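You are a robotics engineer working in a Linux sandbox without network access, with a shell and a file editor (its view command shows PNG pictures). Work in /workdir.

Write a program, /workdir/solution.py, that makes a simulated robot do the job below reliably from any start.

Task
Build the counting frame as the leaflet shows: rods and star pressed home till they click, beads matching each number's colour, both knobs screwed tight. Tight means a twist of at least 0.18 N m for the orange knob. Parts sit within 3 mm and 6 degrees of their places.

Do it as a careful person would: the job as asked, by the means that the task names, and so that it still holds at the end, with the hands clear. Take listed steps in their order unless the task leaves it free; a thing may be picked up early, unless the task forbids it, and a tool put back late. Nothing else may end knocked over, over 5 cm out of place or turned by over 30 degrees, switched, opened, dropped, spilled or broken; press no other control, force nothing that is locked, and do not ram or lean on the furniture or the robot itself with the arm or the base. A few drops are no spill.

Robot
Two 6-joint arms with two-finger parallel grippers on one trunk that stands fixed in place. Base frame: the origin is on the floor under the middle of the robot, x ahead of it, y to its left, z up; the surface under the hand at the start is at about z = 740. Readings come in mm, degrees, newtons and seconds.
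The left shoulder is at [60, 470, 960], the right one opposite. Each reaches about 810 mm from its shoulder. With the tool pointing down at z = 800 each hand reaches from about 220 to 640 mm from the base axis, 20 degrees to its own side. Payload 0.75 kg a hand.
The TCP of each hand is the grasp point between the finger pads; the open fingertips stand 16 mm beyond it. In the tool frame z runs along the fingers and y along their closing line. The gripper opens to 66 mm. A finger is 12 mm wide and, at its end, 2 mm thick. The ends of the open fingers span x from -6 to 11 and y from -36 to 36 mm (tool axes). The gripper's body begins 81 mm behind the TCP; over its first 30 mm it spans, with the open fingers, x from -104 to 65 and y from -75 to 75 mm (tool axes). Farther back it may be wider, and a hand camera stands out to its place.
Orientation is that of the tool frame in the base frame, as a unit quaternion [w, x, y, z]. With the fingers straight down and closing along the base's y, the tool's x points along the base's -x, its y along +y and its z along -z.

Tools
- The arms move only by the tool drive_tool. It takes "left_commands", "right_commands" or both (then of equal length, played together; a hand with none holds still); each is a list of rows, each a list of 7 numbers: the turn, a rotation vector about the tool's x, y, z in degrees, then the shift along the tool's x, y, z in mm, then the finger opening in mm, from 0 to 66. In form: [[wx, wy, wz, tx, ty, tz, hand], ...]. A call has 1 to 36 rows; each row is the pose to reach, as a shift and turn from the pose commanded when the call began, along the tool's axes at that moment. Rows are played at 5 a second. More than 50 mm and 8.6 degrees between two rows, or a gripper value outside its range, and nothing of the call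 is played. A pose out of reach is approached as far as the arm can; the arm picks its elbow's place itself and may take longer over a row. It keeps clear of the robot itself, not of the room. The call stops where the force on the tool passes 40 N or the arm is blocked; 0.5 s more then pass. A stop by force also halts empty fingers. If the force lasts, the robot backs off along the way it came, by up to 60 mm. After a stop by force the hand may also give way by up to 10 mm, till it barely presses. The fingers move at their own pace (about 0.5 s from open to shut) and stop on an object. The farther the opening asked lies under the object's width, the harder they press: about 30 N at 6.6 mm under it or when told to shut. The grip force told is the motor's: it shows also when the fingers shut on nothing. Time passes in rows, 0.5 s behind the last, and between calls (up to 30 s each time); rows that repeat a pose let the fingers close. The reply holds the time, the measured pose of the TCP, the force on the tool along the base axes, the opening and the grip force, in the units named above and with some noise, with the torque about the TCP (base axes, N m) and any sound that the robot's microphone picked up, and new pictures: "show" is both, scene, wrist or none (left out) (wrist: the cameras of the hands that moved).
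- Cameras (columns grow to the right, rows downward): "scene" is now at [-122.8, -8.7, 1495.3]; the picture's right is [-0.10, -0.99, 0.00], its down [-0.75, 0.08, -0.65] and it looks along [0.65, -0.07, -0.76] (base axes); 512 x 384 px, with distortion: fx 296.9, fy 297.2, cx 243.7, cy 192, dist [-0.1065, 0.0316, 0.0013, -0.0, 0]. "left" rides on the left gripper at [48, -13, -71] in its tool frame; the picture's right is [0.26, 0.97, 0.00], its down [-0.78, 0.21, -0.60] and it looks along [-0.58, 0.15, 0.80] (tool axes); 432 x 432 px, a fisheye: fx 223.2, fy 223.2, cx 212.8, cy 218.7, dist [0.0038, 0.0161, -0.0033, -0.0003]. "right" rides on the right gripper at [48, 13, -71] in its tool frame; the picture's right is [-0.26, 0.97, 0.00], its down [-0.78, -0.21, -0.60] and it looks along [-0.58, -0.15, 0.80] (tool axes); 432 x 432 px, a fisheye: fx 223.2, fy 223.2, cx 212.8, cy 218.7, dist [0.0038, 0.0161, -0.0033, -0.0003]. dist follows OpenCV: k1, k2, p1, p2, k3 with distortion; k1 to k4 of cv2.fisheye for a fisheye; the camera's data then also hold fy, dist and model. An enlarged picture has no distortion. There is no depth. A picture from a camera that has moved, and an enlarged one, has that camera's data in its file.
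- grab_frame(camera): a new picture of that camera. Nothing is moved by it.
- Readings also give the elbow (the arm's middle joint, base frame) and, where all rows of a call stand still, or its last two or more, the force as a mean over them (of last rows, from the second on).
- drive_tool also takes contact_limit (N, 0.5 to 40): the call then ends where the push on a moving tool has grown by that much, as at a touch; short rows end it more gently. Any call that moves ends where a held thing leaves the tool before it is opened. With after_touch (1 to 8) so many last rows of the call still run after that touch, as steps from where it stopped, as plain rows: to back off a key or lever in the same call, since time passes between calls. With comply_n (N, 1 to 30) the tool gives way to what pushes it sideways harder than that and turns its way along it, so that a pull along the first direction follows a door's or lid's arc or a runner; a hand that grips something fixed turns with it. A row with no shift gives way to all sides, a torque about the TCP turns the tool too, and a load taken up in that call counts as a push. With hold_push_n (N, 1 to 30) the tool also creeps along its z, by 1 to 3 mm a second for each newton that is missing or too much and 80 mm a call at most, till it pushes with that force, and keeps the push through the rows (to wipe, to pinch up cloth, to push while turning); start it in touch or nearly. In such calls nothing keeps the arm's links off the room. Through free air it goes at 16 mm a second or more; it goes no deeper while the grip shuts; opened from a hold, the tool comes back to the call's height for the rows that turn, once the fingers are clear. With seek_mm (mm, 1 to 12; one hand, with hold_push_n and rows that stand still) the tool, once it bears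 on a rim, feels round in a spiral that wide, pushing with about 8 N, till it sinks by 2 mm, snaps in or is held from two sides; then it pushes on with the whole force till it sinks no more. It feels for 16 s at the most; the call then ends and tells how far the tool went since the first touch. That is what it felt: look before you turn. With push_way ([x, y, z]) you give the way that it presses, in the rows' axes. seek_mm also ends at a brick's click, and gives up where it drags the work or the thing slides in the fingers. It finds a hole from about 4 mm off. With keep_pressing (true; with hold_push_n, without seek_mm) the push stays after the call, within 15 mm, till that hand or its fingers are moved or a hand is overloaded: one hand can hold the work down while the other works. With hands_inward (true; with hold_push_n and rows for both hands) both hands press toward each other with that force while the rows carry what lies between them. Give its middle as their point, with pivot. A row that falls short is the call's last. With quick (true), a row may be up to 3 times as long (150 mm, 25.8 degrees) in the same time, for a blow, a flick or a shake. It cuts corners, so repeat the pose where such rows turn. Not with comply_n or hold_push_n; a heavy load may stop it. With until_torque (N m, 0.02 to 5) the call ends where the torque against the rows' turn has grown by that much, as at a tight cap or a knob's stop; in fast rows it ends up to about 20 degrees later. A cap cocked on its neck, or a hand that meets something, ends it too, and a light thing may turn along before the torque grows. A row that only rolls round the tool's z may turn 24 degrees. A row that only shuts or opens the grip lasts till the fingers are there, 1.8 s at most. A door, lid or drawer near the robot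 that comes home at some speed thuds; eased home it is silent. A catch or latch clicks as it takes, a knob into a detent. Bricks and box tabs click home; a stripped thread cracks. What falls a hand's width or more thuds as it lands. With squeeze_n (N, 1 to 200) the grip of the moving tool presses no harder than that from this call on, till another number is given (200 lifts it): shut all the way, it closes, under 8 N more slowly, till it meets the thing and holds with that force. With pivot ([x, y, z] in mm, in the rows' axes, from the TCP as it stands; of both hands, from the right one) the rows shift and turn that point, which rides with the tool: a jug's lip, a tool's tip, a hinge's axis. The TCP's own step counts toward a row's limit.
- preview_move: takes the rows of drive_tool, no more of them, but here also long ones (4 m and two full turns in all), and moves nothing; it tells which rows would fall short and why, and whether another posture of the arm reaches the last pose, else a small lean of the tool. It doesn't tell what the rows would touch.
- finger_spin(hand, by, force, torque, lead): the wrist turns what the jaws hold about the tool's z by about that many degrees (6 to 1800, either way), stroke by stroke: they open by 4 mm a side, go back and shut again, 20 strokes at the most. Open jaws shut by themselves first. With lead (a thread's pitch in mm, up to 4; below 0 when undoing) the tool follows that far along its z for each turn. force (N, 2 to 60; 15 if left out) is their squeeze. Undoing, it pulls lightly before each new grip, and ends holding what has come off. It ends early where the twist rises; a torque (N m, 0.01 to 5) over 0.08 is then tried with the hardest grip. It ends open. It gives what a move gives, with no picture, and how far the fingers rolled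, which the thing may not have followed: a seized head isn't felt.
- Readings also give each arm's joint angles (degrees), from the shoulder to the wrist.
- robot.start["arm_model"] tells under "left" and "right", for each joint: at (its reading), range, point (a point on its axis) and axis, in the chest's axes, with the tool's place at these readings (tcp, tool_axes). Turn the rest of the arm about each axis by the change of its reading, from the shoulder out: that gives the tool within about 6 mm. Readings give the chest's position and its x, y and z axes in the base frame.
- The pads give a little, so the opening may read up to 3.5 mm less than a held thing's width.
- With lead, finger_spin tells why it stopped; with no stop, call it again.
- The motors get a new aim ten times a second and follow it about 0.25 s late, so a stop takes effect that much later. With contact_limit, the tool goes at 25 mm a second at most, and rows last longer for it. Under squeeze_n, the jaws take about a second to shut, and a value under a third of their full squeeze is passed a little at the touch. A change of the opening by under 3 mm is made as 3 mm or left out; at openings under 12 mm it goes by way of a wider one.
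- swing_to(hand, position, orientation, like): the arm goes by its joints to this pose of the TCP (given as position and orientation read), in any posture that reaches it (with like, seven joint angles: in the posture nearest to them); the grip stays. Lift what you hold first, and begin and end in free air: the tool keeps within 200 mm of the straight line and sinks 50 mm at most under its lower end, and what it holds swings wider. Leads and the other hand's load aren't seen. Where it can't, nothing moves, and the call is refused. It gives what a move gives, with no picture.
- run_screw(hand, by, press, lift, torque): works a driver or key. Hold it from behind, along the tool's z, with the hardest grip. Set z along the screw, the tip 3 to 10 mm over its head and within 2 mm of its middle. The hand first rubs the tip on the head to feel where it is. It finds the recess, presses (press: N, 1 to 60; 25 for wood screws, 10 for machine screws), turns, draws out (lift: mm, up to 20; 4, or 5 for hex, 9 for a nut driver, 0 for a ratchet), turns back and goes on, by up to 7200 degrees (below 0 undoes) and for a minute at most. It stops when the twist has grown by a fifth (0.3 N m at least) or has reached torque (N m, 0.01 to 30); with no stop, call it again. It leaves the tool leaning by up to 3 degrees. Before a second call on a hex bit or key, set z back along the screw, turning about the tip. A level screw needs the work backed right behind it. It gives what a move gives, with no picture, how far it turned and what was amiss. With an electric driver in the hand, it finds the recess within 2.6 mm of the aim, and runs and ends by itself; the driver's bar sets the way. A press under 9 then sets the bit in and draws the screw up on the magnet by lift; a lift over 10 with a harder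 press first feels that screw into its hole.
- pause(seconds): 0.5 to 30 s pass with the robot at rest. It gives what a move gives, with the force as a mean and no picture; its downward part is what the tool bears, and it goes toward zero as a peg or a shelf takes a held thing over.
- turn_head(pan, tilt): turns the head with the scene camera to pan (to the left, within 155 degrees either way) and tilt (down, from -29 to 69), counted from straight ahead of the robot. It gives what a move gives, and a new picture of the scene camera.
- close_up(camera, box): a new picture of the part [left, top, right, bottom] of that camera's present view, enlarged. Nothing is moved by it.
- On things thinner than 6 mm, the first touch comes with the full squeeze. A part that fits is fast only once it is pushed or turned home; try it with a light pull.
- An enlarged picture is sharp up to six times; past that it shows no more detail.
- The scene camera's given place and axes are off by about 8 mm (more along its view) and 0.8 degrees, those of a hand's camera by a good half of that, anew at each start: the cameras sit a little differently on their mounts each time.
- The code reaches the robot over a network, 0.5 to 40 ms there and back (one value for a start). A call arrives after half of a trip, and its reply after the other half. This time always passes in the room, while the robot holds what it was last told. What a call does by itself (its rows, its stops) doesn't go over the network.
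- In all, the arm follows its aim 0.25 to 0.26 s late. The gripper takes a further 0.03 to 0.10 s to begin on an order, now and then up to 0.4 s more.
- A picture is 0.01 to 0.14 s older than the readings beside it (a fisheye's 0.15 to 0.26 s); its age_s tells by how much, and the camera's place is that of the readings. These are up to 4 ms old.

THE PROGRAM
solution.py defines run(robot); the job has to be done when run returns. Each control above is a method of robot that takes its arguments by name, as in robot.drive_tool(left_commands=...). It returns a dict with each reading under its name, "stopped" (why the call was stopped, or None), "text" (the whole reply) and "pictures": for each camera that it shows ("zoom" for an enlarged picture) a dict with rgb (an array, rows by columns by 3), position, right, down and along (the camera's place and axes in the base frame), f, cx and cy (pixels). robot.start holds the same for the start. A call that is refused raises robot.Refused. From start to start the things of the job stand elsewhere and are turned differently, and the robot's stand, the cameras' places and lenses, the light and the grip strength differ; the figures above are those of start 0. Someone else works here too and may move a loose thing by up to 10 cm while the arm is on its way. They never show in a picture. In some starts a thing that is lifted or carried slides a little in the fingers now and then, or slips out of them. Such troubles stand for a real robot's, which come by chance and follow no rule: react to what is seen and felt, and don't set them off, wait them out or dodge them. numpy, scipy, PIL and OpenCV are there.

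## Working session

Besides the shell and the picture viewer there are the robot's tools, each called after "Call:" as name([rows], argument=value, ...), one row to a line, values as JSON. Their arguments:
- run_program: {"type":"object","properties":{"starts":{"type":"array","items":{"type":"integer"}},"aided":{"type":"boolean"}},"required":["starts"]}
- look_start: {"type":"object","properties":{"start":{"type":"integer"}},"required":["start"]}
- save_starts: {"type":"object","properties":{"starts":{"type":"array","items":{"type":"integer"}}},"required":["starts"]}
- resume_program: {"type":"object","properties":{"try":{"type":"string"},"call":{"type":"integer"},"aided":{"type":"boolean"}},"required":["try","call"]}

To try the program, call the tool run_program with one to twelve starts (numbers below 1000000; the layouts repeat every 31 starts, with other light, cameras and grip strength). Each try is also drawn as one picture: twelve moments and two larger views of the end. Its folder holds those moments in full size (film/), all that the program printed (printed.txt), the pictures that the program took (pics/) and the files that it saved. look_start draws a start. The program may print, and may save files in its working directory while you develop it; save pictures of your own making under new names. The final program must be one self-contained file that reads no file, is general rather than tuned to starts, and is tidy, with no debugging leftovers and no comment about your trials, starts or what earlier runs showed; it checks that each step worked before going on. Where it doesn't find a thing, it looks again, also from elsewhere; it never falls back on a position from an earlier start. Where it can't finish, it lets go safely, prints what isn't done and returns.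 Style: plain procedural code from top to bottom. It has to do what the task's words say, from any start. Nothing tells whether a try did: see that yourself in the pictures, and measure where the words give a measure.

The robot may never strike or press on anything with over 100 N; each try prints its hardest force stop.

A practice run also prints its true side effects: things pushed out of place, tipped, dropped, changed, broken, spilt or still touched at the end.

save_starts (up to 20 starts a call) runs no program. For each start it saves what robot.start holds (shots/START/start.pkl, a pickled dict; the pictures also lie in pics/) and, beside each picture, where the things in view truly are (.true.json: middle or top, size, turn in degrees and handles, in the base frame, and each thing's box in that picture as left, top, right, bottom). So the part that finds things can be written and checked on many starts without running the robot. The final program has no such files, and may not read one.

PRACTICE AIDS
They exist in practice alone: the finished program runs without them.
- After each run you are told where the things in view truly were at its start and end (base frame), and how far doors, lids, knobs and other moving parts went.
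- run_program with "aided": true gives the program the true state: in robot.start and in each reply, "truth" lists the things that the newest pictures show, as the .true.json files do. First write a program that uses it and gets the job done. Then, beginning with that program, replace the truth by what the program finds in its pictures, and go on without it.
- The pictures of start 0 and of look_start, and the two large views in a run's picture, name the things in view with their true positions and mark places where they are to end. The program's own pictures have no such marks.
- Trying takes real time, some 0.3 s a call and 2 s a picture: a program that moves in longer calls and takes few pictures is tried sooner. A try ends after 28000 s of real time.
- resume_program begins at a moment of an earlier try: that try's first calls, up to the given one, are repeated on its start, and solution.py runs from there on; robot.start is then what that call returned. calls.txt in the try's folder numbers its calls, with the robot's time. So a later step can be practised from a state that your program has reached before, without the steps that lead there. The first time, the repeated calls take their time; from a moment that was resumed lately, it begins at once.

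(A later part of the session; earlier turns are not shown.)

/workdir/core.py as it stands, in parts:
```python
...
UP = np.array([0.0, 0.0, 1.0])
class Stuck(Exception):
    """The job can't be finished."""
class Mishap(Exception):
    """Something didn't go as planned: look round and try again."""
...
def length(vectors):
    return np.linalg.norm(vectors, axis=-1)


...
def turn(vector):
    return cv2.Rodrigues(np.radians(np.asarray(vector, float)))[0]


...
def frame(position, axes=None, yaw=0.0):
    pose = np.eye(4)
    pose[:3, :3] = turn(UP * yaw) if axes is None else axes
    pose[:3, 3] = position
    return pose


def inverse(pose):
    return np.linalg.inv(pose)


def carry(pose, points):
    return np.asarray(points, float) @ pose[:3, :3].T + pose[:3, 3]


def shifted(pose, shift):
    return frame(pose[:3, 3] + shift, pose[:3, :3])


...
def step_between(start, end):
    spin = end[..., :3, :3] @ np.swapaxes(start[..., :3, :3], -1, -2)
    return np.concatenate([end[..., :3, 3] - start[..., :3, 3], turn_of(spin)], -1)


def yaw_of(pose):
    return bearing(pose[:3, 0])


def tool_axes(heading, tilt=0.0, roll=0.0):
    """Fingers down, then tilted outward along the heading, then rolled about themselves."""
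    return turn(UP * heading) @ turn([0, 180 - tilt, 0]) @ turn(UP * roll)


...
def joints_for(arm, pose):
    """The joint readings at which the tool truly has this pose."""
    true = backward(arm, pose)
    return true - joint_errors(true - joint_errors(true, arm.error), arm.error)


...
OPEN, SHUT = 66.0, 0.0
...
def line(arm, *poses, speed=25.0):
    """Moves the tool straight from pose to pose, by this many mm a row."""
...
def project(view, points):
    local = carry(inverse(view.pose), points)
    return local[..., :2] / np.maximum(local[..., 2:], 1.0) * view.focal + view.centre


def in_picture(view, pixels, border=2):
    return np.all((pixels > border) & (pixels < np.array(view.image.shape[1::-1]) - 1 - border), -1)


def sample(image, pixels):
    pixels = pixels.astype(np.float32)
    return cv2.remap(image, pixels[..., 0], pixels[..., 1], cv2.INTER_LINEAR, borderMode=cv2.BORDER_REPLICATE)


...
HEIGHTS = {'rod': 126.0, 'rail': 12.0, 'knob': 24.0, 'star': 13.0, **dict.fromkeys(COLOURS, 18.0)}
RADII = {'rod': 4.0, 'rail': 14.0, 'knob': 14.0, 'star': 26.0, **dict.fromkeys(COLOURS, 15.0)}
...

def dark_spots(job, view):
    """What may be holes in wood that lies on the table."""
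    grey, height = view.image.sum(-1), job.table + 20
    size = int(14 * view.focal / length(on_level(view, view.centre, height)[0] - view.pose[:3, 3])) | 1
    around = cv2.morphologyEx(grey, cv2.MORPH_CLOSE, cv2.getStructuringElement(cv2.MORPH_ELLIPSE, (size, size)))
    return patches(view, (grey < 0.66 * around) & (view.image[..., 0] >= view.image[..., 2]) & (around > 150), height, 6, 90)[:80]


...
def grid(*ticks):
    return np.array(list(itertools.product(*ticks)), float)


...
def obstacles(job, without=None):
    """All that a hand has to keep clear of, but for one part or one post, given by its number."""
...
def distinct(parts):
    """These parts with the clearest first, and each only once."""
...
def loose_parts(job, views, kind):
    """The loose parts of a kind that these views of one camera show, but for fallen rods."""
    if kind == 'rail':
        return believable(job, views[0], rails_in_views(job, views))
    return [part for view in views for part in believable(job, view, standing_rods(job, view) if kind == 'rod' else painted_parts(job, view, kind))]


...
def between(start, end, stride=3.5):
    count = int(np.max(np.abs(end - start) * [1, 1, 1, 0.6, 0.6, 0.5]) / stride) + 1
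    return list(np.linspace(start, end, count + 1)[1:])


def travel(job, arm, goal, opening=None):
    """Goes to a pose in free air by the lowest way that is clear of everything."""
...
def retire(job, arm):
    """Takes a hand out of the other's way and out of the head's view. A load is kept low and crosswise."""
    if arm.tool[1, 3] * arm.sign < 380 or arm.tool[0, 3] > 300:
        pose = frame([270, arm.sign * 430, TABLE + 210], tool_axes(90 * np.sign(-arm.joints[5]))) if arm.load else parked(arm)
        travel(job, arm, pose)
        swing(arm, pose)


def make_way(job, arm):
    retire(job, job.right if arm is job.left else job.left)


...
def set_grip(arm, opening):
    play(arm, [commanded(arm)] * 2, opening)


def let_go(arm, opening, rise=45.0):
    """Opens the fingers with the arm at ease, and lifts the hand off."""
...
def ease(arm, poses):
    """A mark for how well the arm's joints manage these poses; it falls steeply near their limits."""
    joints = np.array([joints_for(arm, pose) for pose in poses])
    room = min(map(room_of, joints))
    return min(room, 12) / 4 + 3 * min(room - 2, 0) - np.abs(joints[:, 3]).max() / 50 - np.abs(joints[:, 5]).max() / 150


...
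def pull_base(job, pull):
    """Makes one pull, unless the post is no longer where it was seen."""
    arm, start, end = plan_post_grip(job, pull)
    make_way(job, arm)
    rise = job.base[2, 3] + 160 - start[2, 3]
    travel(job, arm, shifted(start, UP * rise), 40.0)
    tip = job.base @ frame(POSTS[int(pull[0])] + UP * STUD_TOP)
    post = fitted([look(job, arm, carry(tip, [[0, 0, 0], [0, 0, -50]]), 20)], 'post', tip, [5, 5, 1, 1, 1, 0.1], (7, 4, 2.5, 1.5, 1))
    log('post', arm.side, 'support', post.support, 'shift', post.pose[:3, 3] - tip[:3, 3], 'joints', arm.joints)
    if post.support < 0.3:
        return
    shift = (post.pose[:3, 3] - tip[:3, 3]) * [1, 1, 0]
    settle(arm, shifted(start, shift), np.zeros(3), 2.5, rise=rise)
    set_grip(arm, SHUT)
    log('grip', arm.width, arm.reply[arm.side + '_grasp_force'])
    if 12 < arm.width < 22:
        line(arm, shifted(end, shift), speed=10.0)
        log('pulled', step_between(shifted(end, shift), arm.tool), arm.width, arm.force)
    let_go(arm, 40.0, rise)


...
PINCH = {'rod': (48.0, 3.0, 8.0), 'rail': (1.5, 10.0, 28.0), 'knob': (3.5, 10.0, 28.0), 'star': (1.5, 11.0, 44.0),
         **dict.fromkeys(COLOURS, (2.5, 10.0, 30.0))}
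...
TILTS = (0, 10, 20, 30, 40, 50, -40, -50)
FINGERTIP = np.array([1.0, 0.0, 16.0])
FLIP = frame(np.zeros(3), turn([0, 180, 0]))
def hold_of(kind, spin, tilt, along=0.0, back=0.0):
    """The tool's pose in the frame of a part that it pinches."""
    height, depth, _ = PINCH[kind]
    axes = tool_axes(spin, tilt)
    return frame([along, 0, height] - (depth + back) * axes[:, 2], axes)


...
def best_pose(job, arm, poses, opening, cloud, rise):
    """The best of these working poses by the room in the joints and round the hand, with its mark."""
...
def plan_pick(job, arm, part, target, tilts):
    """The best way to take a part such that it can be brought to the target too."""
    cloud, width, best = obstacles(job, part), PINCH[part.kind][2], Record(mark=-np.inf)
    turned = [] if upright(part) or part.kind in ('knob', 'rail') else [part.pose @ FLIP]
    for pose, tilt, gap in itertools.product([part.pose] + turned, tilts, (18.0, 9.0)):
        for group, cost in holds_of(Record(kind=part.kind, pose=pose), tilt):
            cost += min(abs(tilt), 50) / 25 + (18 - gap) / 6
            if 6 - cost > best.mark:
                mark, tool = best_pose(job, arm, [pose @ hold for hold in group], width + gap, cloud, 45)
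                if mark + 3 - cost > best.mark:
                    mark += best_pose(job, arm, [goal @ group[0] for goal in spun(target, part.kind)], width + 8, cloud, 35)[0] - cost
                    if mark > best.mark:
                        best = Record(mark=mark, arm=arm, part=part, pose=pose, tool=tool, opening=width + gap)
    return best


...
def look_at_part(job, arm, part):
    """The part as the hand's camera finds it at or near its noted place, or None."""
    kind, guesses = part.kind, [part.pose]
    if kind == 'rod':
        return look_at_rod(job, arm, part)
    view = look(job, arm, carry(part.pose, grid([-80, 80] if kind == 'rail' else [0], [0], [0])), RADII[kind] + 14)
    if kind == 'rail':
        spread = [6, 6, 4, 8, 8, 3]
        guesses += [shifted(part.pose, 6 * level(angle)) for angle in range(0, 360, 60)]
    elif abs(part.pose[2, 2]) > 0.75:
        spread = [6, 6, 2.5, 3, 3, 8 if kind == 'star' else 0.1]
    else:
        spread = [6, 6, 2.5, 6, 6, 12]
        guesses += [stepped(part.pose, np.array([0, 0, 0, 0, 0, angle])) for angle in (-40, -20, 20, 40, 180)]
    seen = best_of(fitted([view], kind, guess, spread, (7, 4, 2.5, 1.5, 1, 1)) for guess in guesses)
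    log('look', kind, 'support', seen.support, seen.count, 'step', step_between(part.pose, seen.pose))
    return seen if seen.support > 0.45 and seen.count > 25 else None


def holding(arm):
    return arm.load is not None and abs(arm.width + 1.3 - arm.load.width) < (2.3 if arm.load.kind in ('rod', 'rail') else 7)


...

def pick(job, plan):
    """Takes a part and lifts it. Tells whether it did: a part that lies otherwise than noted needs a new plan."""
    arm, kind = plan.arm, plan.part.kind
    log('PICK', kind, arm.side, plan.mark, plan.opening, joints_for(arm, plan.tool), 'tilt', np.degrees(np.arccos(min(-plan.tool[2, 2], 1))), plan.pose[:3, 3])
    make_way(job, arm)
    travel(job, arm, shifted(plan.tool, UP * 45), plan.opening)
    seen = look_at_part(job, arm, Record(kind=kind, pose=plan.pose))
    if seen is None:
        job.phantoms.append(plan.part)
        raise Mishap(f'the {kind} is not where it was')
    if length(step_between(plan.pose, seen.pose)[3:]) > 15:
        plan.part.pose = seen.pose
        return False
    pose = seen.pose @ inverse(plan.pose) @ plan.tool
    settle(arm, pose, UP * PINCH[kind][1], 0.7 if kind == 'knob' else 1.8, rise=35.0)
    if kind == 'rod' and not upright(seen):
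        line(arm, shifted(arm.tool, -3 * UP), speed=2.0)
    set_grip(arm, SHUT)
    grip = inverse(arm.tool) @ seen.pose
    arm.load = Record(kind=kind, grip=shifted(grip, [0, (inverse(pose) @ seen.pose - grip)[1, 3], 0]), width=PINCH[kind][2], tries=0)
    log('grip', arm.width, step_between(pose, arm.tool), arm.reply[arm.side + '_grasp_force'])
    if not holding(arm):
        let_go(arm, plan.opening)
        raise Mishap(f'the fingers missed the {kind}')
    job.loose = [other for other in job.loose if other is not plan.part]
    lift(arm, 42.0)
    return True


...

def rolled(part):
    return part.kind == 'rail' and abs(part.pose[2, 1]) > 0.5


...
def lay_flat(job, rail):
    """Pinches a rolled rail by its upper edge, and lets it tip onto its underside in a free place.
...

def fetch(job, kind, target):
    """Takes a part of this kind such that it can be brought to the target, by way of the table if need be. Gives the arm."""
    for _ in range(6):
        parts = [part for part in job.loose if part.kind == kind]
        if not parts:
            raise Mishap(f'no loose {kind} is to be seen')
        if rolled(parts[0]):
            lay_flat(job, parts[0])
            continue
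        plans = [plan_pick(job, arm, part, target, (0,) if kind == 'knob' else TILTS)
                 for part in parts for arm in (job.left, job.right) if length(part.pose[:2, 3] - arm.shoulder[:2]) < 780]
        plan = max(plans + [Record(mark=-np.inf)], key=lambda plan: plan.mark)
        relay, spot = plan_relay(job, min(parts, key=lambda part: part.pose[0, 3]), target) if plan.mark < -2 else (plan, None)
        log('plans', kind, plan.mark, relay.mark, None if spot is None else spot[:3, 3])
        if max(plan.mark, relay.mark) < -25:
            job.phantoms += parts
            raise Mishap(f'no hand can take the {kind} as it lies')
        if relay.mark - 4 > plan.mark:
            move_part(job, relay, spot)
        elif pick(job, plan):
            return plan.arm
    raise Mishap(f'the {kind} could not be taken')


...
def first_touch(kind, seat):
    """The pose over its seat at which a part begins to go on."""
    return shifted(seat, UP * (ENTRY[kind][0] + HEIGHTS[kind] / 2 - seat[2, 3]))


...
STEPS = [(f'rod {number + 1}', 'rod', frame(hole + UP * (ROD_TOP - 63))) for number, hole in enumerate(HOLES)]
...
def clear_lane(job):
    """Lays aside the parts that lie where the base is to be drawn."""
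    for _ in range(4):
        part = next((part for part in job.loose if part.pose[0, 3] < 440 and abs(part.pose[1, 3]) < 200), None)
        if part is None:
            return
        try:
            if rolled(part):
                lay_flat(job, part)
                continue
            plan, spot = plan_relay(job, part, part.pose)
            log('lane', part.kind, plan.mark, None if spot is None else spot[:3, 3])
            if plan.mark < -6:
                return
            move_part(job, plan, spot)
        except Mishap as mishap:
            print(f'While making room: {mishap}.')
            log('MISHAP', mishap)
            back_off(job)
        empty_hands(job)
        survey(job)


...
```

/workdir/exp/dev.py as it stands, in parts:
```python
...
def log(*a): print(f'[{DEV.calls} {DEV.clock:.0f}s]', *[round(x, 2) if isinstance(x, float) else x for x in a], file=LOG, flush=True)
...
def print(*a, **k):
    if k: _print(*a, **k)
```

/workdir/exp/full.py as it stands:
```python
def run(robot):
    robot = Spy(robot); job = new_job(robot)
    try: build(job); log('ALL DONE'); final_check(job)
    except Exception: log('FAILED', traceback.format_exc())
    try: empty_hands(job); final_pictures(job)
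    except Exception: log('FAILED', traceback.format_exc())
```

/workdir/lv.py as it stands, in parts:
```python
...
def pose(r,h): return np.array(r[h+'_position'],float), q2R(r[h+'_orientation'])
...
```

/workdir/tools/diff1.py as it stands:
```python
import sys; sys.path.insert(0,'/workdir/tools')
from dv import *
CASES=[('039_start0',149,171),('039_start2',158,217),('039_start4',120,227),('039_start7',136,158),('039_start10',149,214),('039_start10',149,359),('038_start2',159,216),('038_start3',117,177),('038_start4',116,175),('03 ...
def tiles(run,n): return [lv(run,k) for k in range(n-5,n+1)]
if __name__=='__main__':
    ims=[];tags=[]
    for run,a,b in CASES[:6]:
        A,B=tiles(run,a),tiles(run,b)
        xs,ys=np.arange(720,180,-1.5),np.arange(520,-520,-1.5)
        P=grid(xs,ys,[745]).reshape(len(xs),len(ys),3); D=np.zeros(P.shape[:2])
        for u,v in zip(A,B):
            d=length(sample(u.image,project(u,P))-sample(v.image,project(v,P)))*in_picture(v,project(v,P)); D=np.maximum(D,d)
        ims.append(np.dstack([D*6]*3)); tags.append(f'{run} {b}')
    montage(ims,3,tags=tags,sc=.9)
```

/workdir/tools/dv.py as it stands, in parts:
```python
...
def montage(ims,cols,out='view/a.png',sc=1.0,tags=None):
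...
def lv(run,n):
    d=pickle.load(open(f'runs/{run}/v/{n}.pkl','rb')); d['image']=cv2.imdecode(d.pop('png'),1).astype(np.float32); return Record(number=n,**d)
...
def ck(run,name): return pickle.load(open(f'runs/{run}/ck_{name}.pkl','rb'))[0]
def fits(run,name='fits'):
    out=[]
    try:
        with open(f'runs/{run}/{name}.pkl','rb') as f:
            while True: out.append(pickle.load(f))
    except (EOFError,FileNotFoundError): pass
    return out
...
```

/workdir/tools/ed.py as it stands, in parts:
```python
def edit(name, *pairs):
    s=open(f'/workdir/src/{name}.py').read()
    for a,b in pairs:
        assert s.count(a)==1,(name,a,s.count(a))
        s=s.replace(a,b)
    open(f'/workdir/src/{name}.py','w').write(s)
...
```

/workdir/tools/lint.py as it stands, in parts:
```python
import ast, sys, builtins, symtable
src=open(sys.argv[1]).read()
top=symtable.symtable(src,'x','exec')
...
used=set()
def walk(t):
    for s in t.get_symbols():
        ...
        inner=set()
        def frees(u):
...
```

Call:
resume_program(try="041_start0", call=489)

```text
start 0: the program ran to its end; ended at 1882 s after 775 calls; force stops 3, the hardest at 46 N; side effects: lead green a was pushed out of place; lead green b was pushed out of place; lead green was pushed out of place; picture: runs/042_start0/film.png
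truly, at the start (base frame, mm): counting frame base middle [506.0, 61.0, 813.0], turned -25.0 degrees; purple bead middle [570.0, 311.0, 754.0], turned -87.0 degrees; blue bead middle [434.0, 369.0, 754.0], turned -87.0 degrees; blue bead middle [634.0, 348.0, 754.0], turned -87.0 degrees; red bead middle [502.0, 340.0, 754.0], turned -87.0 degrees; red bead middle [638.0, 282.0, 754.0], turned -87.0 degrees; red bead middle [498.0, 406.0, 754.0], turned -87.0 degrees; green bead middle [438.0, 304.0, 754.0], turned -87.0 degrees; green bead middle [630.0, 414.0, 754.0], turned -87.0 degrees; green bead middle [506.0, 275.0, 754.0], turned -87.0 degrees; green bead middle [566.0, 377.0, 754.0], turned -87.0 degrees; top rail middle [524.0, -163.0, 761.0], turned -17.0 degrees; bead rod middle [476.0, -383.0, 812.0], turned -90.0 degrees; bead rod middle [526.0, -383.0, 812.0], turned -90.0 degrees; bead rod middle [576.0, -383.0, 812.0], turned -90.0 degrees; bead rod middle [626.0, -384.0, 812.0], turned -90.0 degrees
truly, at the end (base frame, mm): counting frame base middle [282.0, 5.0, 813.0], turned -91.0 degrees; purple bead middle [301.0, 80.0, 779.0], turned -133.0 degrees; blue bead middle [301.0, 30.0, 779.0], turned -130.0 degrees; blue bead middle [301.0, 30.0, 797.0], turned -130.0 degrees; red bead middle [299.0, -19.0, 779.0], turned -148.0 degrees; red bead middle [300.0, -19.0, 815.0], turned -128.0 degrees; red bead middle [300.0, -19.0, 797.0], turned -114.0 degrees; green bead middle [299.0, -70.0, 815.0], turned -130.0 degrees; green bead middle [299.0, -70.0, 833.0], turned -174.0 degrees; green bead middle [299.0, -70.0, 797.0], turned -131.0 degrees; green bead middle [299.0, -69.0, 779.0], turned -149.0 degrees; top rail middle [300.0,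 4.0, 869.0], turned 89.0 degrees; bead rod middle [301.0, 80.0, 815.0], turned -45.0 degrees; bead rod middle [301.0, 30.0, 815.0], turned -45.0 degrees; bead rod middle [300.0, -20.0, 815.0], turned -45.0 degrees; bead rod middle [300.0, -70.0, 815.0], turned -45.0 degrees
```

```bash
cd /workdir; ls runs | tail -3; grep -vE "settle|way |  mate|thread|twists|knob grip|knob height|look knob" runs/042_start0/log.txt | cut -c1-190 | head -90
```

```text
041_start8
041_start9
042_start0
[490 773s]   * drive_tool right hand out of reach, approached as far as the arm can: row 5 (row 5: joint 2 at its end (1 is at the shoulder); short by 28.0 mm and 3.0 degrees)
[503 784s] survey [('rail', 418, -139, 755, 0.8, 0.41), ('knob', 514, -334, 755, 1.0, 1.0), ('knob', 456, -311, 756, 1.0, 0.98)]
[503 784s] state [239.8   24.07 -73.27] pull [  0. 345.  80.] expect [274.89   4.48 -92.97]
[507 794s] post left support 0.98 shift [0.52 0.88 0.16] joints [-57.08   0.07 116.74 -12.9   54.66  55.14]
[509 798s] grip 17.5 29.9
[510 800s] pulled [-1.28  2.18  1.05  0.19 -0.    0.19] 17.5 [-2.5  2.  -0.8]
[517 813s] CHECKPOINT the_top_rail
[517 813s] LAY FLAT [ 418.21 -139.15  754.52] [-0.49  0.43 -0.75] [42.11 44.26 76.58  0.09 57.   -5.86]
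[520 819s] look rail support 0.93 100 step [ 0.68 -0.98 -1.75 -1.14 -1.56  0.18]
[522 824s] edge grip 0.0
[534 835s] survey [('rail', 430, -148, 753, 0.7, 0.4), ('knob', 459, -315, 756, 1.0, 1.0), ('knob', 517, -338, 755, 1.0, 0.98)]
[534 835s] LAY FLAT [ 429.58 -148.49  753.38] [-0.41  0.53 -0.74] [40.02 44.51 76.35  0.09 56.97  3.26]
[537 844s] look rail support 0.93 97 step [-0.52 -1.19 -0.18 -2.49 -0.43 -0.5 ]
[539 849s] edge grip 0.0
[551 860s] survey [('rail', 438, -159, 754, 0.7, 0.4), ('knob', 521, -344, 755, 1.0, 1.0), ('knob', 463, -322, 756, 1.0, 1.0), ('star', 626, -321, 750, 1.0, 1.0)]
[551 860s] LAY FLAT [ 437.74 -159.14  754.02] [-0.35  0.57 -0.74] [38.28 44.13 76.97  0.09 56.73  7.32]
[554 869s] look rail support 0.99 106 step [-0.31 -1.56 -1.11 -2.35 -0.73 -0.29]
[556 873s] edge grip 0.0
[568 885s] survey [('rail', 447, -169, 760, 0.1, 0.3), ('knob', 527, -351, 755, 1.0, 1.0), ('knob', 469, -332, 755, 1.0, 1.0), ('star', 630, -324, 750, 1.0, 1.0)]
[568 885s] LAY FLAT [ 446.69 -168.78  759.55] [-0.46  0.89 -0.06] [37.92 43.93 76.26  0.09 57.65 11.42]
[571 894s] look rail support 0.5 57 step [-3.26 -4.69 -0.01  1.29  0.74  0.19]
[573 898s] edge grip 0.0
[585 910s] survey [('rail', 447, -173, 759, 0.1, 0.29), ('knob', 528, -353, 755, 1.0, 0.98), ('knob', 470, -334, 755, 1.0, 0.98), ('star', 631, -325, 750, 1.0, 1.0)]
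[585 910s] LAY FLAT [ 447.37 -172.52  759.35] [-0.45  0.89 -0.06] [37.52 43.64 76.87  0.09 57.32 11.44]
[588 918s] look rail support 0.51 59 step [-2.71  4.65 -0.01  4.41  2.21  0.12]
[590 922s] edge grip 0.0
[602 934s] survey [('rail', 449, -173, 760, -0.1, 0.34), ('knob', 470, -334, 756, 1.0, 1.0), ('knob', 528, -353, 755, 1.0, 0.98), ('star', 631, -325, 750, 1.0, 1.0)]
[602 934s] LAY FLAT [ 449.3  -173.33  759.6 ] [ 0.45 -0.89 -0.1 ] [37.57 43.9  76.35  0.09 57.59 11.39]
[605 942s] look rail support 0.54 64 step [ 1.31  8.48  0.03 -4.06 -2.07  0.06]
[608 949s] edge grip 0.0
[620 961s] survey [('rail', 451, -186, 760, -0.2, 0.32), ('knob', 470, -334, 755, 1.0, 1.0), ('knob', 528, -353, 755, 1.0, 0.98), ('star', 631, -325, 750, 1.0, 0.99)]
[620 961s] MISHAP the rail could not be taken
[628 961s] survey [('knob', 470, -334, 755, 1.0, 1.0), ('knob', 528, -353, 755, 1.0, 0.98), ('star', 631, -325, 750, 1.0, 0.99)]
[634 961s] search rail [(448, -177, 755, 0.34)]
[634 961s] plans rail 3.24 3.24 None
[634 961s] PICK rail right 3.24 46.0 [28.88 45.18 80.13 24.02 54.8  -8.03] tilt 19.85 [ 447.81 -177.33  754.74]
[637 973s] look rail support 1.0 128 step [-0.22 -0.77 -2.1  18.34  6.9   0.81]
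[637 973s] LAY FLAT [ 447.59 -178.11  752.65] [-0.27  0.57 -0.77] [36.42 37.05 91.23  0.09 49.54 12.04]
[640 976s] look rail support 0.98 131 step [0.23 0.12 0.29 0.28 0.26 0.03]
[643 982s] edge grip 0.0
[655 993s] survey [('rail', 455, -194, 755, 0.9, 0.32), ('knob', 537, -365, 755, 1.0, 1.0), ('knob', 477, -349, 755, 1.0, 0.98), ('star', 639, -332, 750, 1.0, 1.0)]
[655 993s] plans rail 2.79 2.79 None
[655 993s] PICK rail right 2.79 46.0 [ 26.51  44.94  80.79  24.89  55.04 -10.78] tilt 20.62 [ 455.36 -193.51  754.85]
[658 1002s] look rail support 1.0 128 step [ 0.   -1.2  -2.3  17.51  6.66  0.62]
[658 1002s] LAY FLAT [ 455.37 -194.71  752.55] [-0.26  0.58 -0.77] [34.19 36.59 92.16  0.09 49.08 10.29]
[661 1005s] look rail support 1.0 133 step [-0.11 -0.06  0.43  0.36  0.37  0.07]
[664 1011s] edge grip 0.0
[676 1022s] survey [('rail', 463, -210, 755, 0.8, 0.36), ('knob', 544, -375, 755, 1.0, 0.97), ('knob', 484, -362, 755, 1.0, 0.97), ('star', 644, -338, 750, 1.0, 1.0)]
[676 1022s] LAY FLAT [ 463.02 -210.33  754.62] [-0.27  0.6  -0.75] [32.12 36.09 92.69  0.09 49.04  9.  ]
[679 1030s] look rail support 0.99 137 step [-0.32 -1.94 -2.09 -1.62 -0.27 -0.26]
[682 1036s] edge grip 0.0
[694 1047s] survey [('rail', 472, -228, 754, 0.8, 0.34), ('knob', 492, -378, 755, 1.0, 0.98), ('knob', 553, -389, 755, 1.0, 0.95), ('star', 651, -346, 750, 1.0, 1.0)]
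[694 1047s] LAY FLAT [ 471.71 -228.44  753.82] [-0.28  0.6  -0.75] [29.57 35.98 93.09  0.09 48.74  5.51]
[697 1055s] look rail support 1.0 138 step [-0.72 -1.56 -1.07 -1.66  0.1  -0.61]
[700 1062s] edge grip 0.0
[712 1073s] survey [('rail', 480, -246, 754, 0.8, 0.37), ('knob', 498, -393, 755, 1.0, 0.97), ('knob', 561, -401, 755, 1.0, 0.95), ('star', 656, -353, 750, 1.0, 1.0)]
[712 1073s] MISHAP the rail could not be taken
[720 1073s] survey [('rail', 479, -246, 754, 0.8, 0.37), ('knob', 499, -393, 755, 1.0, 0.97), ('knob', 561, -401, 755, 1.0, 0.95), ('star', 656, -353, 750, 1.0, 1.0)]
[720 1073s] LAY FLAT [ 479.47 -245.84  754.11] [-0.28  0.6  -0.75] [27.18 35.76 93.46  0.09 48.6   3.09]
[723 1083s] look rail support 1.0 141 step [-0.37 -1.53 -1.41 -1.51  0.1  -0.53]
[725 1087s] edge grip 0.0
[737 1098s] survey [('knob', 505, -409, 755, 1.0, 0.98), ('knob', 567, -414, 755, 1.0, 0.97), ('star', 660, -362, 750, 1.0, 1.0)]
[737 1098s] MISHAP no loose rail is to be seen
[745 1098s] survey [('knob', 505, -409, 755, 1.0, 0.98), ('knob', 567, -413, 755, 1.0, 0.95), ('star', 660, -362, 750, 1.0, 1.0)]
[751 1098s] search rail []
[754 1106s] search rail []
[757 1110s] search rail []
[760 1116s] search rail []
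[763 1122s] search rail []
[766 1125s] search rail []
[771 1135s] search rail []
[774 1139s] search rail []
[777 1145s] search rail []
[780 1151s] search rail [(488, -266, 753, 0.63), (532, -245, 756, 0.51)]
[780 1151s] LAY FLAT [ 487.6  -265.58  752.84] [-0.27  0.58 -0.77] [24.44 35.69 93.87  0.09 48.26  0.25]
[783 1155s] look rail support 1.0 132 step [-0.56  0.6  -0.19 -0.13 -0.21  0.02]
[786 1161s] edge grip 0.0
[798 1172s] survey [('knob', 509, -419, 755, 1.0, 1.0), ('knob', 572, -423, 754, 1.0, 0.98), ('star', 663, -368, 750, 1.0, 1.0)]
[798 1172s] MISHAP no loose rail is to be seen
[806 1172s] survey [('knob', 509, -419, 755, 1.0, 1.0), ('knob', 572, -423, 754, 1.0, 0.97), ('star', 663, -368, 750, 1.0, 1.0)]
[812 1172s] search rail []
[815 1180s] search rail []
[818 1184s] search rail []
[821 1190s] search rail []
[824 1196s] search rail []
[827 1199s] search rail []
[832 1209s] search rail []
[835 1214s] search rail []
[838 1220s] search rail []
[841 1225s] search rail [(495, -282, 753, 0.62), (539, -262, 756, 0.52)]
```

View /workdir/runs/042_start0/film.png

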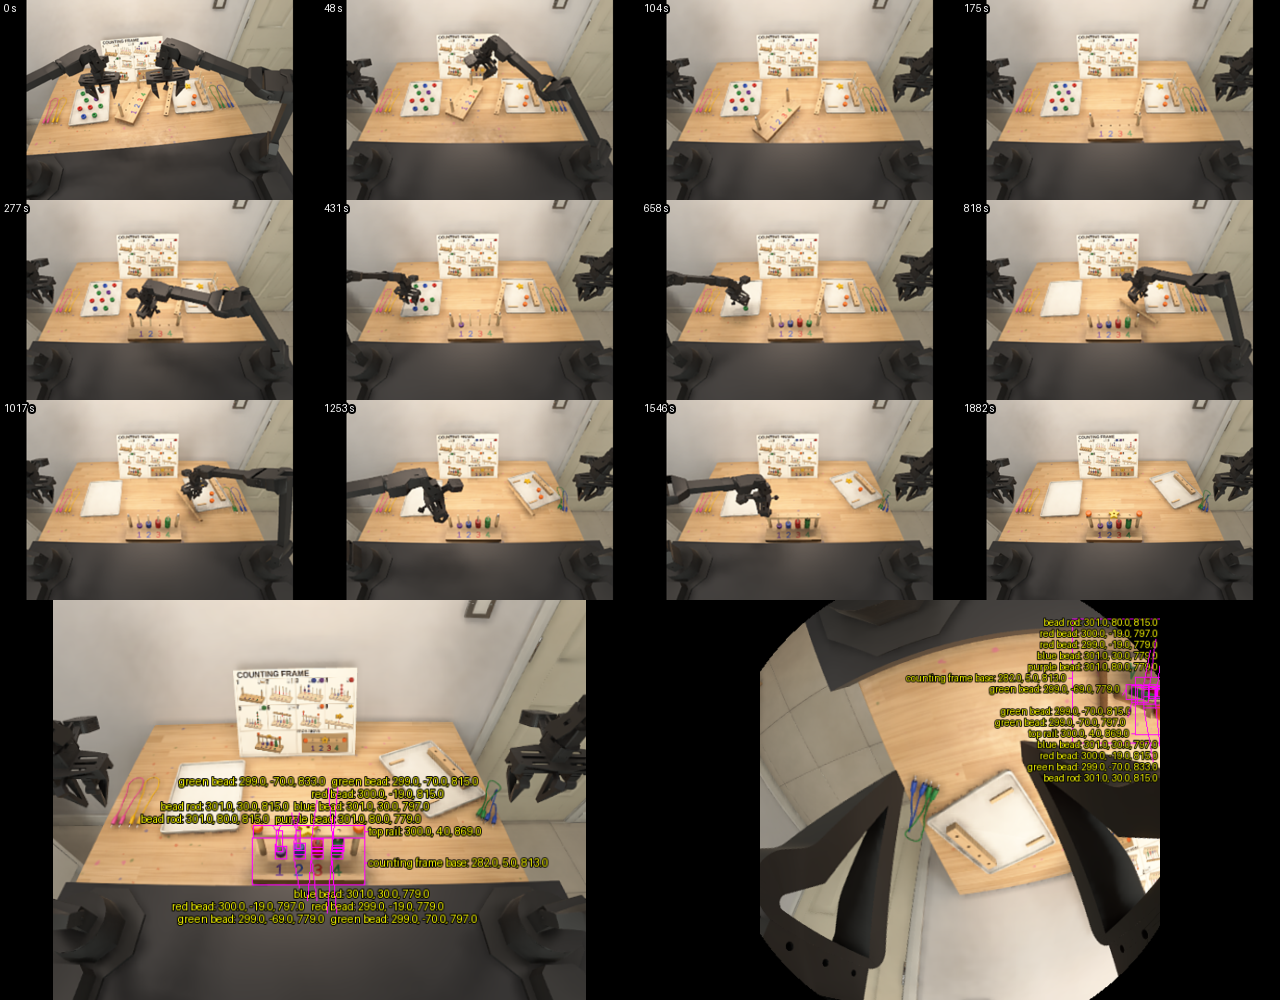

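```bash
cd /workdir && cat > tools/peg1.py <<'E'
import sys,glob,re; sys.path.insert(0,'/workdir/tools')
from dv import *
def cases():
    out=[]
    for d in sorted(glob.glob('runs/041_start*')+glob.glob('runs/037_start*')+glob.glob('runs/039_start1[167]')+['runs/042_start0']):
        run=d[5:]; F=fits(run); off=0
        for m in re.finditer(r'\[(\d+) \d+s\] (look|load) rail support ([\d.]+)',open(d+'/log.txt').read()):
            n=int(m.group(1)); G=[f for f in F if f[0]==n and f[1]=='rail']
            if G and float(m.group(3))>.45: out.append((run,n,m.group(2),max(G,key=lambda f:f[4])[3]))
    return out
if __name__=='__main__':
    C=cases(); pickle.dump(C,open('view/pegcases.pkl','wb')); print(len(C)); ims=[];tags=[]
    for run,n,k,P in [c for c in C if c[2]=='look' and c[3][2,3]<800][::2][:21]+[c for c in C if c[2]=='load'][::4]:
        v=lv(run,n); 
        if P[2,2]<0: P=P@FLIP
        c=project(v,carry(P,UP*8)); s=v.focal/length(P[:3,3]-v.pose[:3,3])
        g=(np.stack(np.meshgrid(np.arange(170),np.arange(170)),-1)-85)/170*50*s+c
        ims.append(sample(v.image,g)); tags.append(f'{run[1:3]}s{run[9:]} {n} {k}')
    montage(ims,7,tags=tags)
E
python3 tools/peg1.py
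```

```text
96
```

View /workdir/view/a.png

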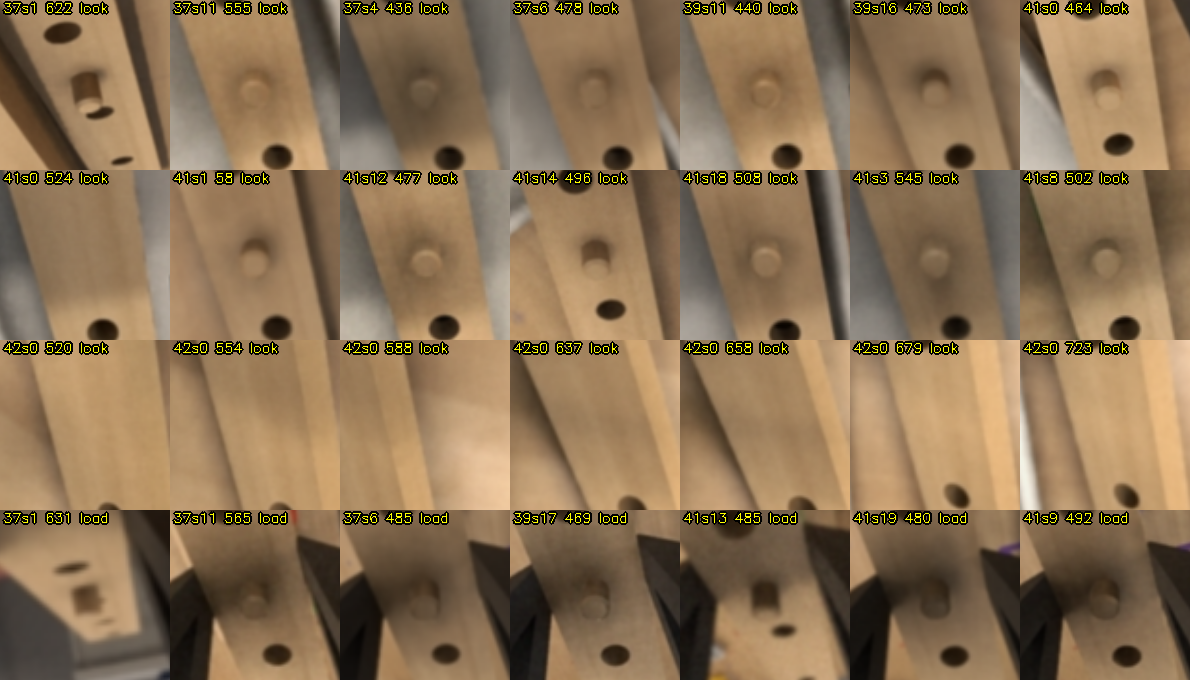

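```bash
cd /workdir && cat > tools/peg2.py <<'E'
import sys,glob,re; sys.path.insert(0,'/workdir/tools')
from dv import *
C=pickle.load(open('view/pegcases.pkl','rb'))
def measure(view,pose,x=0):
    shades=np.log(view.image.sum(-1)+75)*100
    out=[]
    for gap in (2,3):
        strip=np.array([[[sample(shades,project(view,carry(pose,np.array([[[x+a,y,z]]])))).item() for a in np.arange(-9,9.1,1)] for y in (-1.5,0,1.5)] for z in (6,10.5,15)]).mean(1)
        out.append(np.abs(strip[:,2*gap:]+strip[:,:-2*gap]-2*strip[:,gap:-gap]).max(1).mean())
    return out
pos,neg,ctl=[],[],[]
for run,n,k,P in C:
    if k!='look' or P[2,3]>800: continue
    v=lv(run,n)
    if carry(inverse(P),v.pose[:3,3])[2]<0: P=P@FLIP
    m=measure(v,P); isneg=run[:3]=='042' or (run=='041_start0' and n>500) or (run=='039_start1' and n>570)
    (neg if isneg else pos).append((*np.round(m,1).tolist(),run,n))
    if not isneg: ctl+=[np.round(measure(v,P,x),1).tolist() for x in (-50,50) if in_picture(v,project(v,carry(P,[x,0,6]))) and length(P[:3,3]+x*P[:3,0]-v.pose[:3,3])<170]
print('pos',sorted(pos)[:8],len(pos)); print('neg',sorted(neg)[::-1][:8],len(neg)); print('ctl',sorted(ctl)[::-1][:12],len(ctl))
E
python3 tools/peg2.py; grep -nE "PICK rail|load rail|rail off|star|ALL DONE|FAILED|stopped" runs/042_start0/log.txt | grep -v survey | cut -c1-200 | tail -22
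```

```text
pos [(15.1, 23.6, '041_start13', 473), (19.3, 29.4, '041_start19', 473), (21.7, 30.5, '039_start16', 453), (23.6, 33.2, '037_start11', 555), (26.7, 33.4, '037_start6', 478), (27.3, 33.3, '041_start3', 545), (27.6, 38.2, '039_start17', 462), (28.2, 33.9, '037_start10', 511)] 26
neg [(6.7, 7.2, '042_start0', 571), (5.0, 6.5, '042_start0', 588), (3.8, 5.0, '042_start0', 605), (3.1, 4.8, '042_start0', 658), (3.1, 3.7, '042_start0', 554), (2.9, 4.1, '042_start0', 637), (2.7, 2.8, '042_start0', 537), (2.6, 3.3, '041_start0', 524)] 21
ctl [[24.4, 30.9], [12.5, 16.6], [5.4, 7.2], [4.9, 5.9], [3.8, 4.4], [3.7, 4.6], [3.5, 5.6], [3.5, 4.5], [3.4, 3.4], [3.3, 5.8], [3.2, 4.8], [3.2, 3.3]] 41
59:[634 961s] PICK rail right 3.24 46.0 [28.88 45.18 80.13 24.02 54.8  -8.03] tilt 19.85 [ 447.81 -177.33  754.74]
71:[655 993s] PICK rail right 2.79 46.0 [ 26.51  44.94  80.79  24.89  55.04 -10.78] tilt 20.62 [ 455.36 -193.51  754.85]
196:[918 1317s] PICK rail right -10.82 46.0 [ 11.86  43.88  82.06  18.41  58.74 -21.03] tilt 16.84 [ 513.45 -319.42  753.86]
206:[940 1349s] PICK rail right -10.87 46.0 [ 13.48  43.16  82.77  15.38  57.49 -17.63] tilt 13.93 [ 511.95 -316.22  754.16]
215:[961 1380s] PICK rail right -13.5 46.0 [20.01 39.08 88.35  0.15 49.8  -2.24] tilt 0.6 [ 508.66 -310.75  754.38]
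223:[971 1399s] load rail support 0.88 128 1 step [-0.08  0.2  -0.22 -0.33 -0.02  0.09] grip [ 0.64  0.2  16.05]
231:[982 1415s] rail off [-0.68 -0.74  0.26  0.12  0.32 -0.05]
283:[1062 1561s]   * drive_tool stopped in row 10 (left hand): the torque grew by the amount asked; the commanded pose is now the measured one
347:[1165 1731s]   * drive_tool stopped in row 10 (right hand): the torque grew by the amount asked; the commanded pose is now the measured one
356:[1188 1756s] CHECKPOINT the_star
357:[1188 1756s] plans star 4.48 4.48 None
358:[1188 1756s] PICK star right 4.48 62.0 [ 7.23 54.69 61.41  4.33 42.54 -7.95] tilt 19.55 [ 673.88 -390.05  749.76]
360:[1192 1762s] look star support 0.96 107 step [-2.91  0.67  0.81 -0.74 -0.86 -0.15]
367:[1200 1776s] load star support 0.89 95 1 step [ 1.01  0.62 -0.98  0.86 -0.18  3.54] grip [ 2.09 -3.38 10.96]
379:[1217 1806s] look star support 0.99 113 step [ 0.32 -0.44 -1.18 -0.16 -0.67 -0.23]
389:[1228 1827s]   * drive_tool stopped in row 6 (left hand): the force on the tool passed its limit at 40 N 
398:[1241 1850s]   * drive_tool stopped in row 3 (left hand): the force on the tool passed its limit at 46 N 
406:[1253 1870s]   * drive_tool stopped in row 3 (left hand): the force on the tool passed its limit at 46 N 
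407:[1256 1874s] ALL DONE
410:[1261 1877s] look star support 1.0 115 step [ 0.13 -0.36  0.35 -0.23 -0.71 -0.21]
411:[1261 1877s] FINAL star off [ 0.13 -0.36  0.35 -0.23 -0.71 -0.21]
```

```bash
cd /workdir && grep -n "def tool_axes" -A8 src/a_geometry.py; grep -n "def backward" -A28 src/a_geometry.py; cat > /tmp/e3.py <<'E'
import sys; sys.path.insert(0,'/workdir/tools')
from ed import *
edit('f_parts',('''def dark_spots(job, view):''','''def peg_shows(view, pose):
    """Whether the rail has its peg on its z side. The shades change along the grain there, as they don't on bare wood."""
    places = carry(pose, grid([6, 10.5, 15], [-1.5, 0, 1.5], range(-9, 10))[:, ::-1]).reshape(9, -1, 3)
    shades = sample(np.log(view.image.sum(-1) + 75) * 100, project(view, places)).reshape(3, 3, -1).mean(1)
    log('peg', np.abs(shades[:, 6:] + shades[:, :-6] - 2 * shades[:, 3:-3]).max(1).mean())
    return np.abs(shades[:, 6:] + shades[:, :-6] - 2 * shades[:, 3:-3]).max(1).mean() > 14


def dark_spots(job, view):'''))
edit('j_pick',
("tool=tool, opening=width + gap)\n    return best\n",'''tool=tool, opening=width + gap, rolled=False)
    return best


def plan_rolled(job, arm, rail):
    """A plan for taking the rail from above, beside its peg, whichever way up it lies."""
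    foot = np.abs(rail.pose[2, 1:3]) @ [RADII['rail'], 6]
    tools = [frame(carry(rail.pose, [along, 0, 0]) + UP * (4 - foot), tool_axes(yaw_of(rail.pose) + spin, tilt)) @ frame(-FINGERTIP)
             for along in (-26, 26) for spin in (0, 180) for tilt in (0, 15)]
    mark, tool = best_pose(job, arm, tools, 44.0, obstacles(job, rail), 45)
    return Record(mark=mark - 6, arm=arm, part=rail, pose=rail.pose, tool=tool, opening=44.0, rolled=True)
'''),
('''    return seen if seen.support > 0.45 and seen.count > 25 else None''','''    seen.view = view
    return seen if seen.support > 0.45 and seen.count > 25 else None'''),
("(2.3 if arm.load.kind in ('rod', 'rail') else 7)","(2.6 if arm.load.kind in ('rod', 'rail') else 7)"),
('''def pick(job, plan):''','''def grasp(arm, part, pose):
    """Shuts the fingers on a part, with the tool at about this pose, and makes sure that they hold it."""
    opening = arm.opening
    set_grip(arm, SHUT)
    grip = inverse(arm.tool) @ part.pose
    width = np.abs(grip[1, 1:3]) @ [2 * RADII['rail'], HEIGHTS['rail']] if part.kind == 'rail' else PINCH[part.kind][2]
    arm.load = Record(kind=part.kind, grip=shifted(grip, [0, (inverse(pose) @ part.pose - grip)[1, 3], 0]), width=width, tries=0)
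    log('grip', arm.width, width, step_between(pose, arm.tool), arm.reply[arm.side + '_grasp_force'])
    if not holding(arm):
        let_go(arm, opening, 0.0)
        line(arm, arm.tool @ frame(-45 * UP), speed=10.0)
        raise Mishap(f'the fingers missed the {part.kind}')


def pick(job, plan):'''),
('''    if length(step_between(plan.pose, seen.pose)[3:]) > 15:''','''    if kind == 'rail' and not plan.rolled and not peg_shows(seen.view, seen.pose):
        seen.pose = seen.pose @ FLIP
    if length(step_between(plan.pose, seen.pose)[3:]) > (7 if kind == 'rail' else 15):'''))
between('j_pick',"    set_grip(arm, SHUT)\n    grip = inverse(arm.tool) @ seen.pose","    job.loose = [other for other","    grasp(arm, seen, pose)\n")
between('j_pick','def rolled(part)','def fetch','''def hand_over(job, giver, taker):
    """Passes the rail over in the air. It is taken by its far face; tells whether that has the peg."""
    grip = giver.load.grip @ FLIP if giver.load.grip[2, 2] < 0 else giver.load.grip
    poses = [frame([370, 0, job.table + 290], turn([taker.sign * -lean, 0, 0])) @ frame(np.zeros(3), yaw=spin) for lean in (50, 70, 90) for spin in (0, 180)]
    holds = [hold_of('rail', spin, 0, 0 if abs(grip[0, 3]) > 20 else np.copysign(26, grip[:3, 0] @ grip[:3, 3])) for spin in (0, 180)]
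    pose, hold = max(itertools.product(poses, holds), key=lambda pair: ease(giver, [pair[0] @ inverse(grip)]) + ease(taker, [pair[0] @ pair[1]]))
    log('HAND OVER', giver.side, joints_for(giver, pose @ inverse(grip)), joints_for(taker, pose @ hold))
    retire(job, taker)
    travel(job, giver, pose @ inverse(grip))
    travel(job, taker, giver.tool @ grip @ hold @ frame(-60 * UP), 50.0)
    seen = look_at_part(job, taker, Record(kind='rail', pose=giver.tool @ grip))
    if seen is None:
        raise Mishap('the rail is not seen in the hand')
    line(taker, seen.pose @ hold, speed=6.0)
    grasp(taker, seen, seen.pose @ hold)
    let_go(giver, 50.0, 0.0)
    line(giver, giver.tool @ frame(-70 * UP), speed=10.0)
    return peg_shows(seen.view, seen.pose)


def turn_over(job, arm):
    """Passes the rail from hand to hand till one holds it from the peg's side. Gives that arm."""
    for _ in range(3):
        giver, arm = arm, other_arm(job, arm)
        if hand_over(job, giver, arm):
            make_way(job, arm)
            return arm
    raise Stuck('the rail shows no peg')


''')
edit('j_pick',
('''        if rolled(parts[0]):
            lay_flat(job, parts[0])
            continue
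''',''),
('''        log('plans', kind''','''        if kind == 'rail' and max(plan.mark, relay.mark) < -12:
            plan = max([plan] + [plan_rolled(job, arm, parts[0]) for arm in (job.left, job.right)], key=lambda plan: plan.mark)
        log('plans', kind'''),
("            return plan.arm\n","            return turn_over(job, plan.arm) if plan.rolled else plan.arm\n"))
edit('m_job',('''            if rolled(part):
                lay_flat(job, part)
                continue
''',''))
edit('h_hand',('''def make_way(job, arm):
    retire(job, job.right if arm is job.left else job.left)''','''def other_arm(job, arm):
    return job.right if arm is job.left else job.left


def make_way(job, arm):
    retire(job, other_arm(job, arm))'''))
E
python3 /tmp/e3.py && ./build.sh exp/full.py && python3 tools/lint.py solution.py | tail -3; cat > tools/ho1.py <<'E'
import sys; sys.path.insert(0,'/workdir/tools')
from diff1 import *
import core; core.log=print
job=ck('041_start0','the_top_rail'); V=tiles('041_start0',503)
for v in V: v.camera=job.scene
rail=distinct(loose_parts(job,V,'rail'))[0]; job.loose=[p for p in job.loose if p.kind!='rail']+[rail]
target=job.base@first_touch('rail',STEPS[14][2])
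for arm in (job.left,job.right):
    p=plan_rolled(job,arm,rail); print(arm.side,plan_pick(job,arm,rail,target,TILTS).mark,p.mark)
for giver,taker in ((job.right,job.left),(job.left,job.right)):
  for roll in (0,41,-41,90,-90):
    for along in (26,-26,0):
        grip=frame([along,0,5],turn([roll,0,0]))
        poses = [frame([370, 0, job.table + 290], turn([taker.sign * -lean, 0, 0])) @ frame(np.zeros(3), yaw=spin) for lean in (50, 70, 90) for spin in (0, 180)]
        holds = [hold_of('rail', spin, 0, 0 if abs(grip[0, 3]) > 20 else np.copysign(26, grip[:3, 0] @ grip[:3, 3])) for spin in (0, 180)]
        pose, hold = max(itertools.product(poses, holds), key=lambda pair: ease(giver, [pair[0] @ inverse(grip)]) + ease(taker, [pair[0] @ pair[1]]))
        a,b=pose@inverse(grip),pose@hold
        if along==26: print(giver.side,roll,along,joints_for(giver,a).round(),joints_for(taker,b).round(),a[:3,2],b[:3,2],round(ease(giver,[a]),1),round(ease(taker,[b,b@frame(-60*UP)]),1))
E
python3 tools/ho1.py
```

```text
91:def tool_axes(heading, tilt=0.0, roll=0.0):
92-    """Fingers down, then tilted outward along the heading, then rolled about themselves."""
93-    return turn(UP * heading) @ turn([0, 180 - tilt, 0]) @ turn(UP * roll)
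94-
95-
96-# ---------------------------------------------------------------- the arms' kinematics
97-
98-UPPER_ARM, FOREARM, HAND = np.array([60.0, 0.0, 300.0]), 300.0, 200.0
99-JOINT_AXES = (2, 1, 1, 2, 1, 2)
125:def backward(arm, pose):
126-    """The joints for a pose with the elbow up; a pose that is too far gives a stretched arm."""
127-    wrist = pose[:3, 3] - pose[:3, 2] * HAND - arm.shoulder
128-    upper, crook = length(UPPER_ARM), np.arctan2(UPPER_ARM[0], UPPER_ARM[2])
129-    bend = np.arccos(np.clip((wrist @ wrist - upper ** 2 - FOREARM ** 2) / (2 * upper * FOREARM), -1, 1))
130-    lean = np.arctan2(length(wrist[:2]), wrist[2]) - np.arctan2(FOREARM * np.sin(bend), upper + FOREARM * np.cos(bend))
131-    rest = (turn(UP * bearing(wrist)) @ turn([0, np.degrees(lean + bend), 0])).T @ pose[:3, :3]
132-    return np.degrees([np.arctan2(wrist[1], wrist[0]), lean - crook, bend + crook, np.arctan2(rest[1, 2], rest[0, 2]),
133-                       np.arccos(np.clip(rest[2, 2], -1, 1)), np.arctan2(rest[2, 1], -rest[2, 0])])
134-
135-
136-def jacobian(arm, joints, point):
137-    """The step of a point that rides with the tool, for one degree of each joint."""
138-    frames = links(arm, joints)
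139-    axes = np.array([frames[index][:3, axis] for index, axis in enumerate(JOINT_AXES)])
140-    levers = point - np.array([link[:3, 3] for link in frames[:6]])
141-    return np.vstack([np.radians(np.cross(axes, levers)).T, axes.T])
142-
143-
144-def joint_errors(joints, error):
145-    """True minus read joint angles: an offset, a part that grows with the angle, and sag."""
146-    lean = np.radians(np.cumsum(joints[..., [1, 2, 4]], -1))
147-    wrong = error[:6] + error[6:12] * np.radians(joints - USUAL_JOINTS)
148-    wrong[..., [1, 2, 4]] += error[12:15] * (np.sin(lean) - [0.5, 1.0, 0.0])
149-    return wrong
150-
151-
152-def true_tool(arm, joints):
153-    return forward(arm, joints + joint_errors(joints, arm.error))
undefined []
unused ['_', 'balls_of', 'restore', 'star_point', 'stroke_outline', 'time']
dups {'look', 'fitted'}
left -59.54017253304785 -60.68307964039617
right -0.026427467582114783 -3.030803456302466
right 0 26 [ 39.  25. 100. 115.  58. -41.] [ -40.   22.  106. -116.   60.   42.] [0. 1. 0.] [ 0. -1. -0.] -23.2 -28.0
right 41 26 [ 45.  13. 103.  87.  40. 165.] [-41.  16.  99. -85.  45.  13.] [ 0.    0.93 -0.36] [ 0.   -0.94 -0.34] -2.0 1.2
right -41 26 [ 40.  20.  93.  82.  45. -11.] [-41.  16.  99. -85.  45.  13.] [ 0.    0.93 -0.36] [ 0.   -0.94 -0.34] 1.3 1.2
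right 90 26 [  51.   17.   81.   31.   52. -141.] [-45.  17.  85. -45.  49. -26.] [ 0.    0.64 -0.77] [ 0.   -0.77 -0.64] 1.4 1.9
right -90 26 [46. 24. 70. 32. 57. 36.] [-45.  17.  85. -45.  49. -26.] [ 0.    0.64 -0.77] [ 0.   -0.77 -0.64] 2.1 1.9
left 0 26 [ -38.   26.  100. -113.   60.   39.] [ 40.  22. 106. 117.  58. -44.] [ 0. -1.  0.] [ 0.  1. -0.] -19.3 -31.9
left 41 26 [-40.  20.  93. -81.  47.   8.] [ 42.  16.  99.  86.  43. -15.] [-0.   -0.93 -0.36] [ 0.    0.94 -0.34] 1.3 1.2
left -41 26 [ -44.   14.  103.  -86.   42. -167.] [ 42.  16.  99.  86.  43. -15.] [ 0.   -0.93 -0.36] [ 0.    0.94 -0.34] -6.1 1.2
left 90 26 [-45.  24.  70. -31.  59. -39.] [45. 16. 86. 47. 47. 23.] [-0.   -0.64 -0.77] [ 0.    0.77 -0.64] 2.1 1.9
left -90 26 [-50.  17.  81. -30.  54. 139.] [45. 16. 86. 47. 47. 23.] [ 0.   -0.64 -0.77] [ 0.    0.77 -0.64] 1.5 1.9
```

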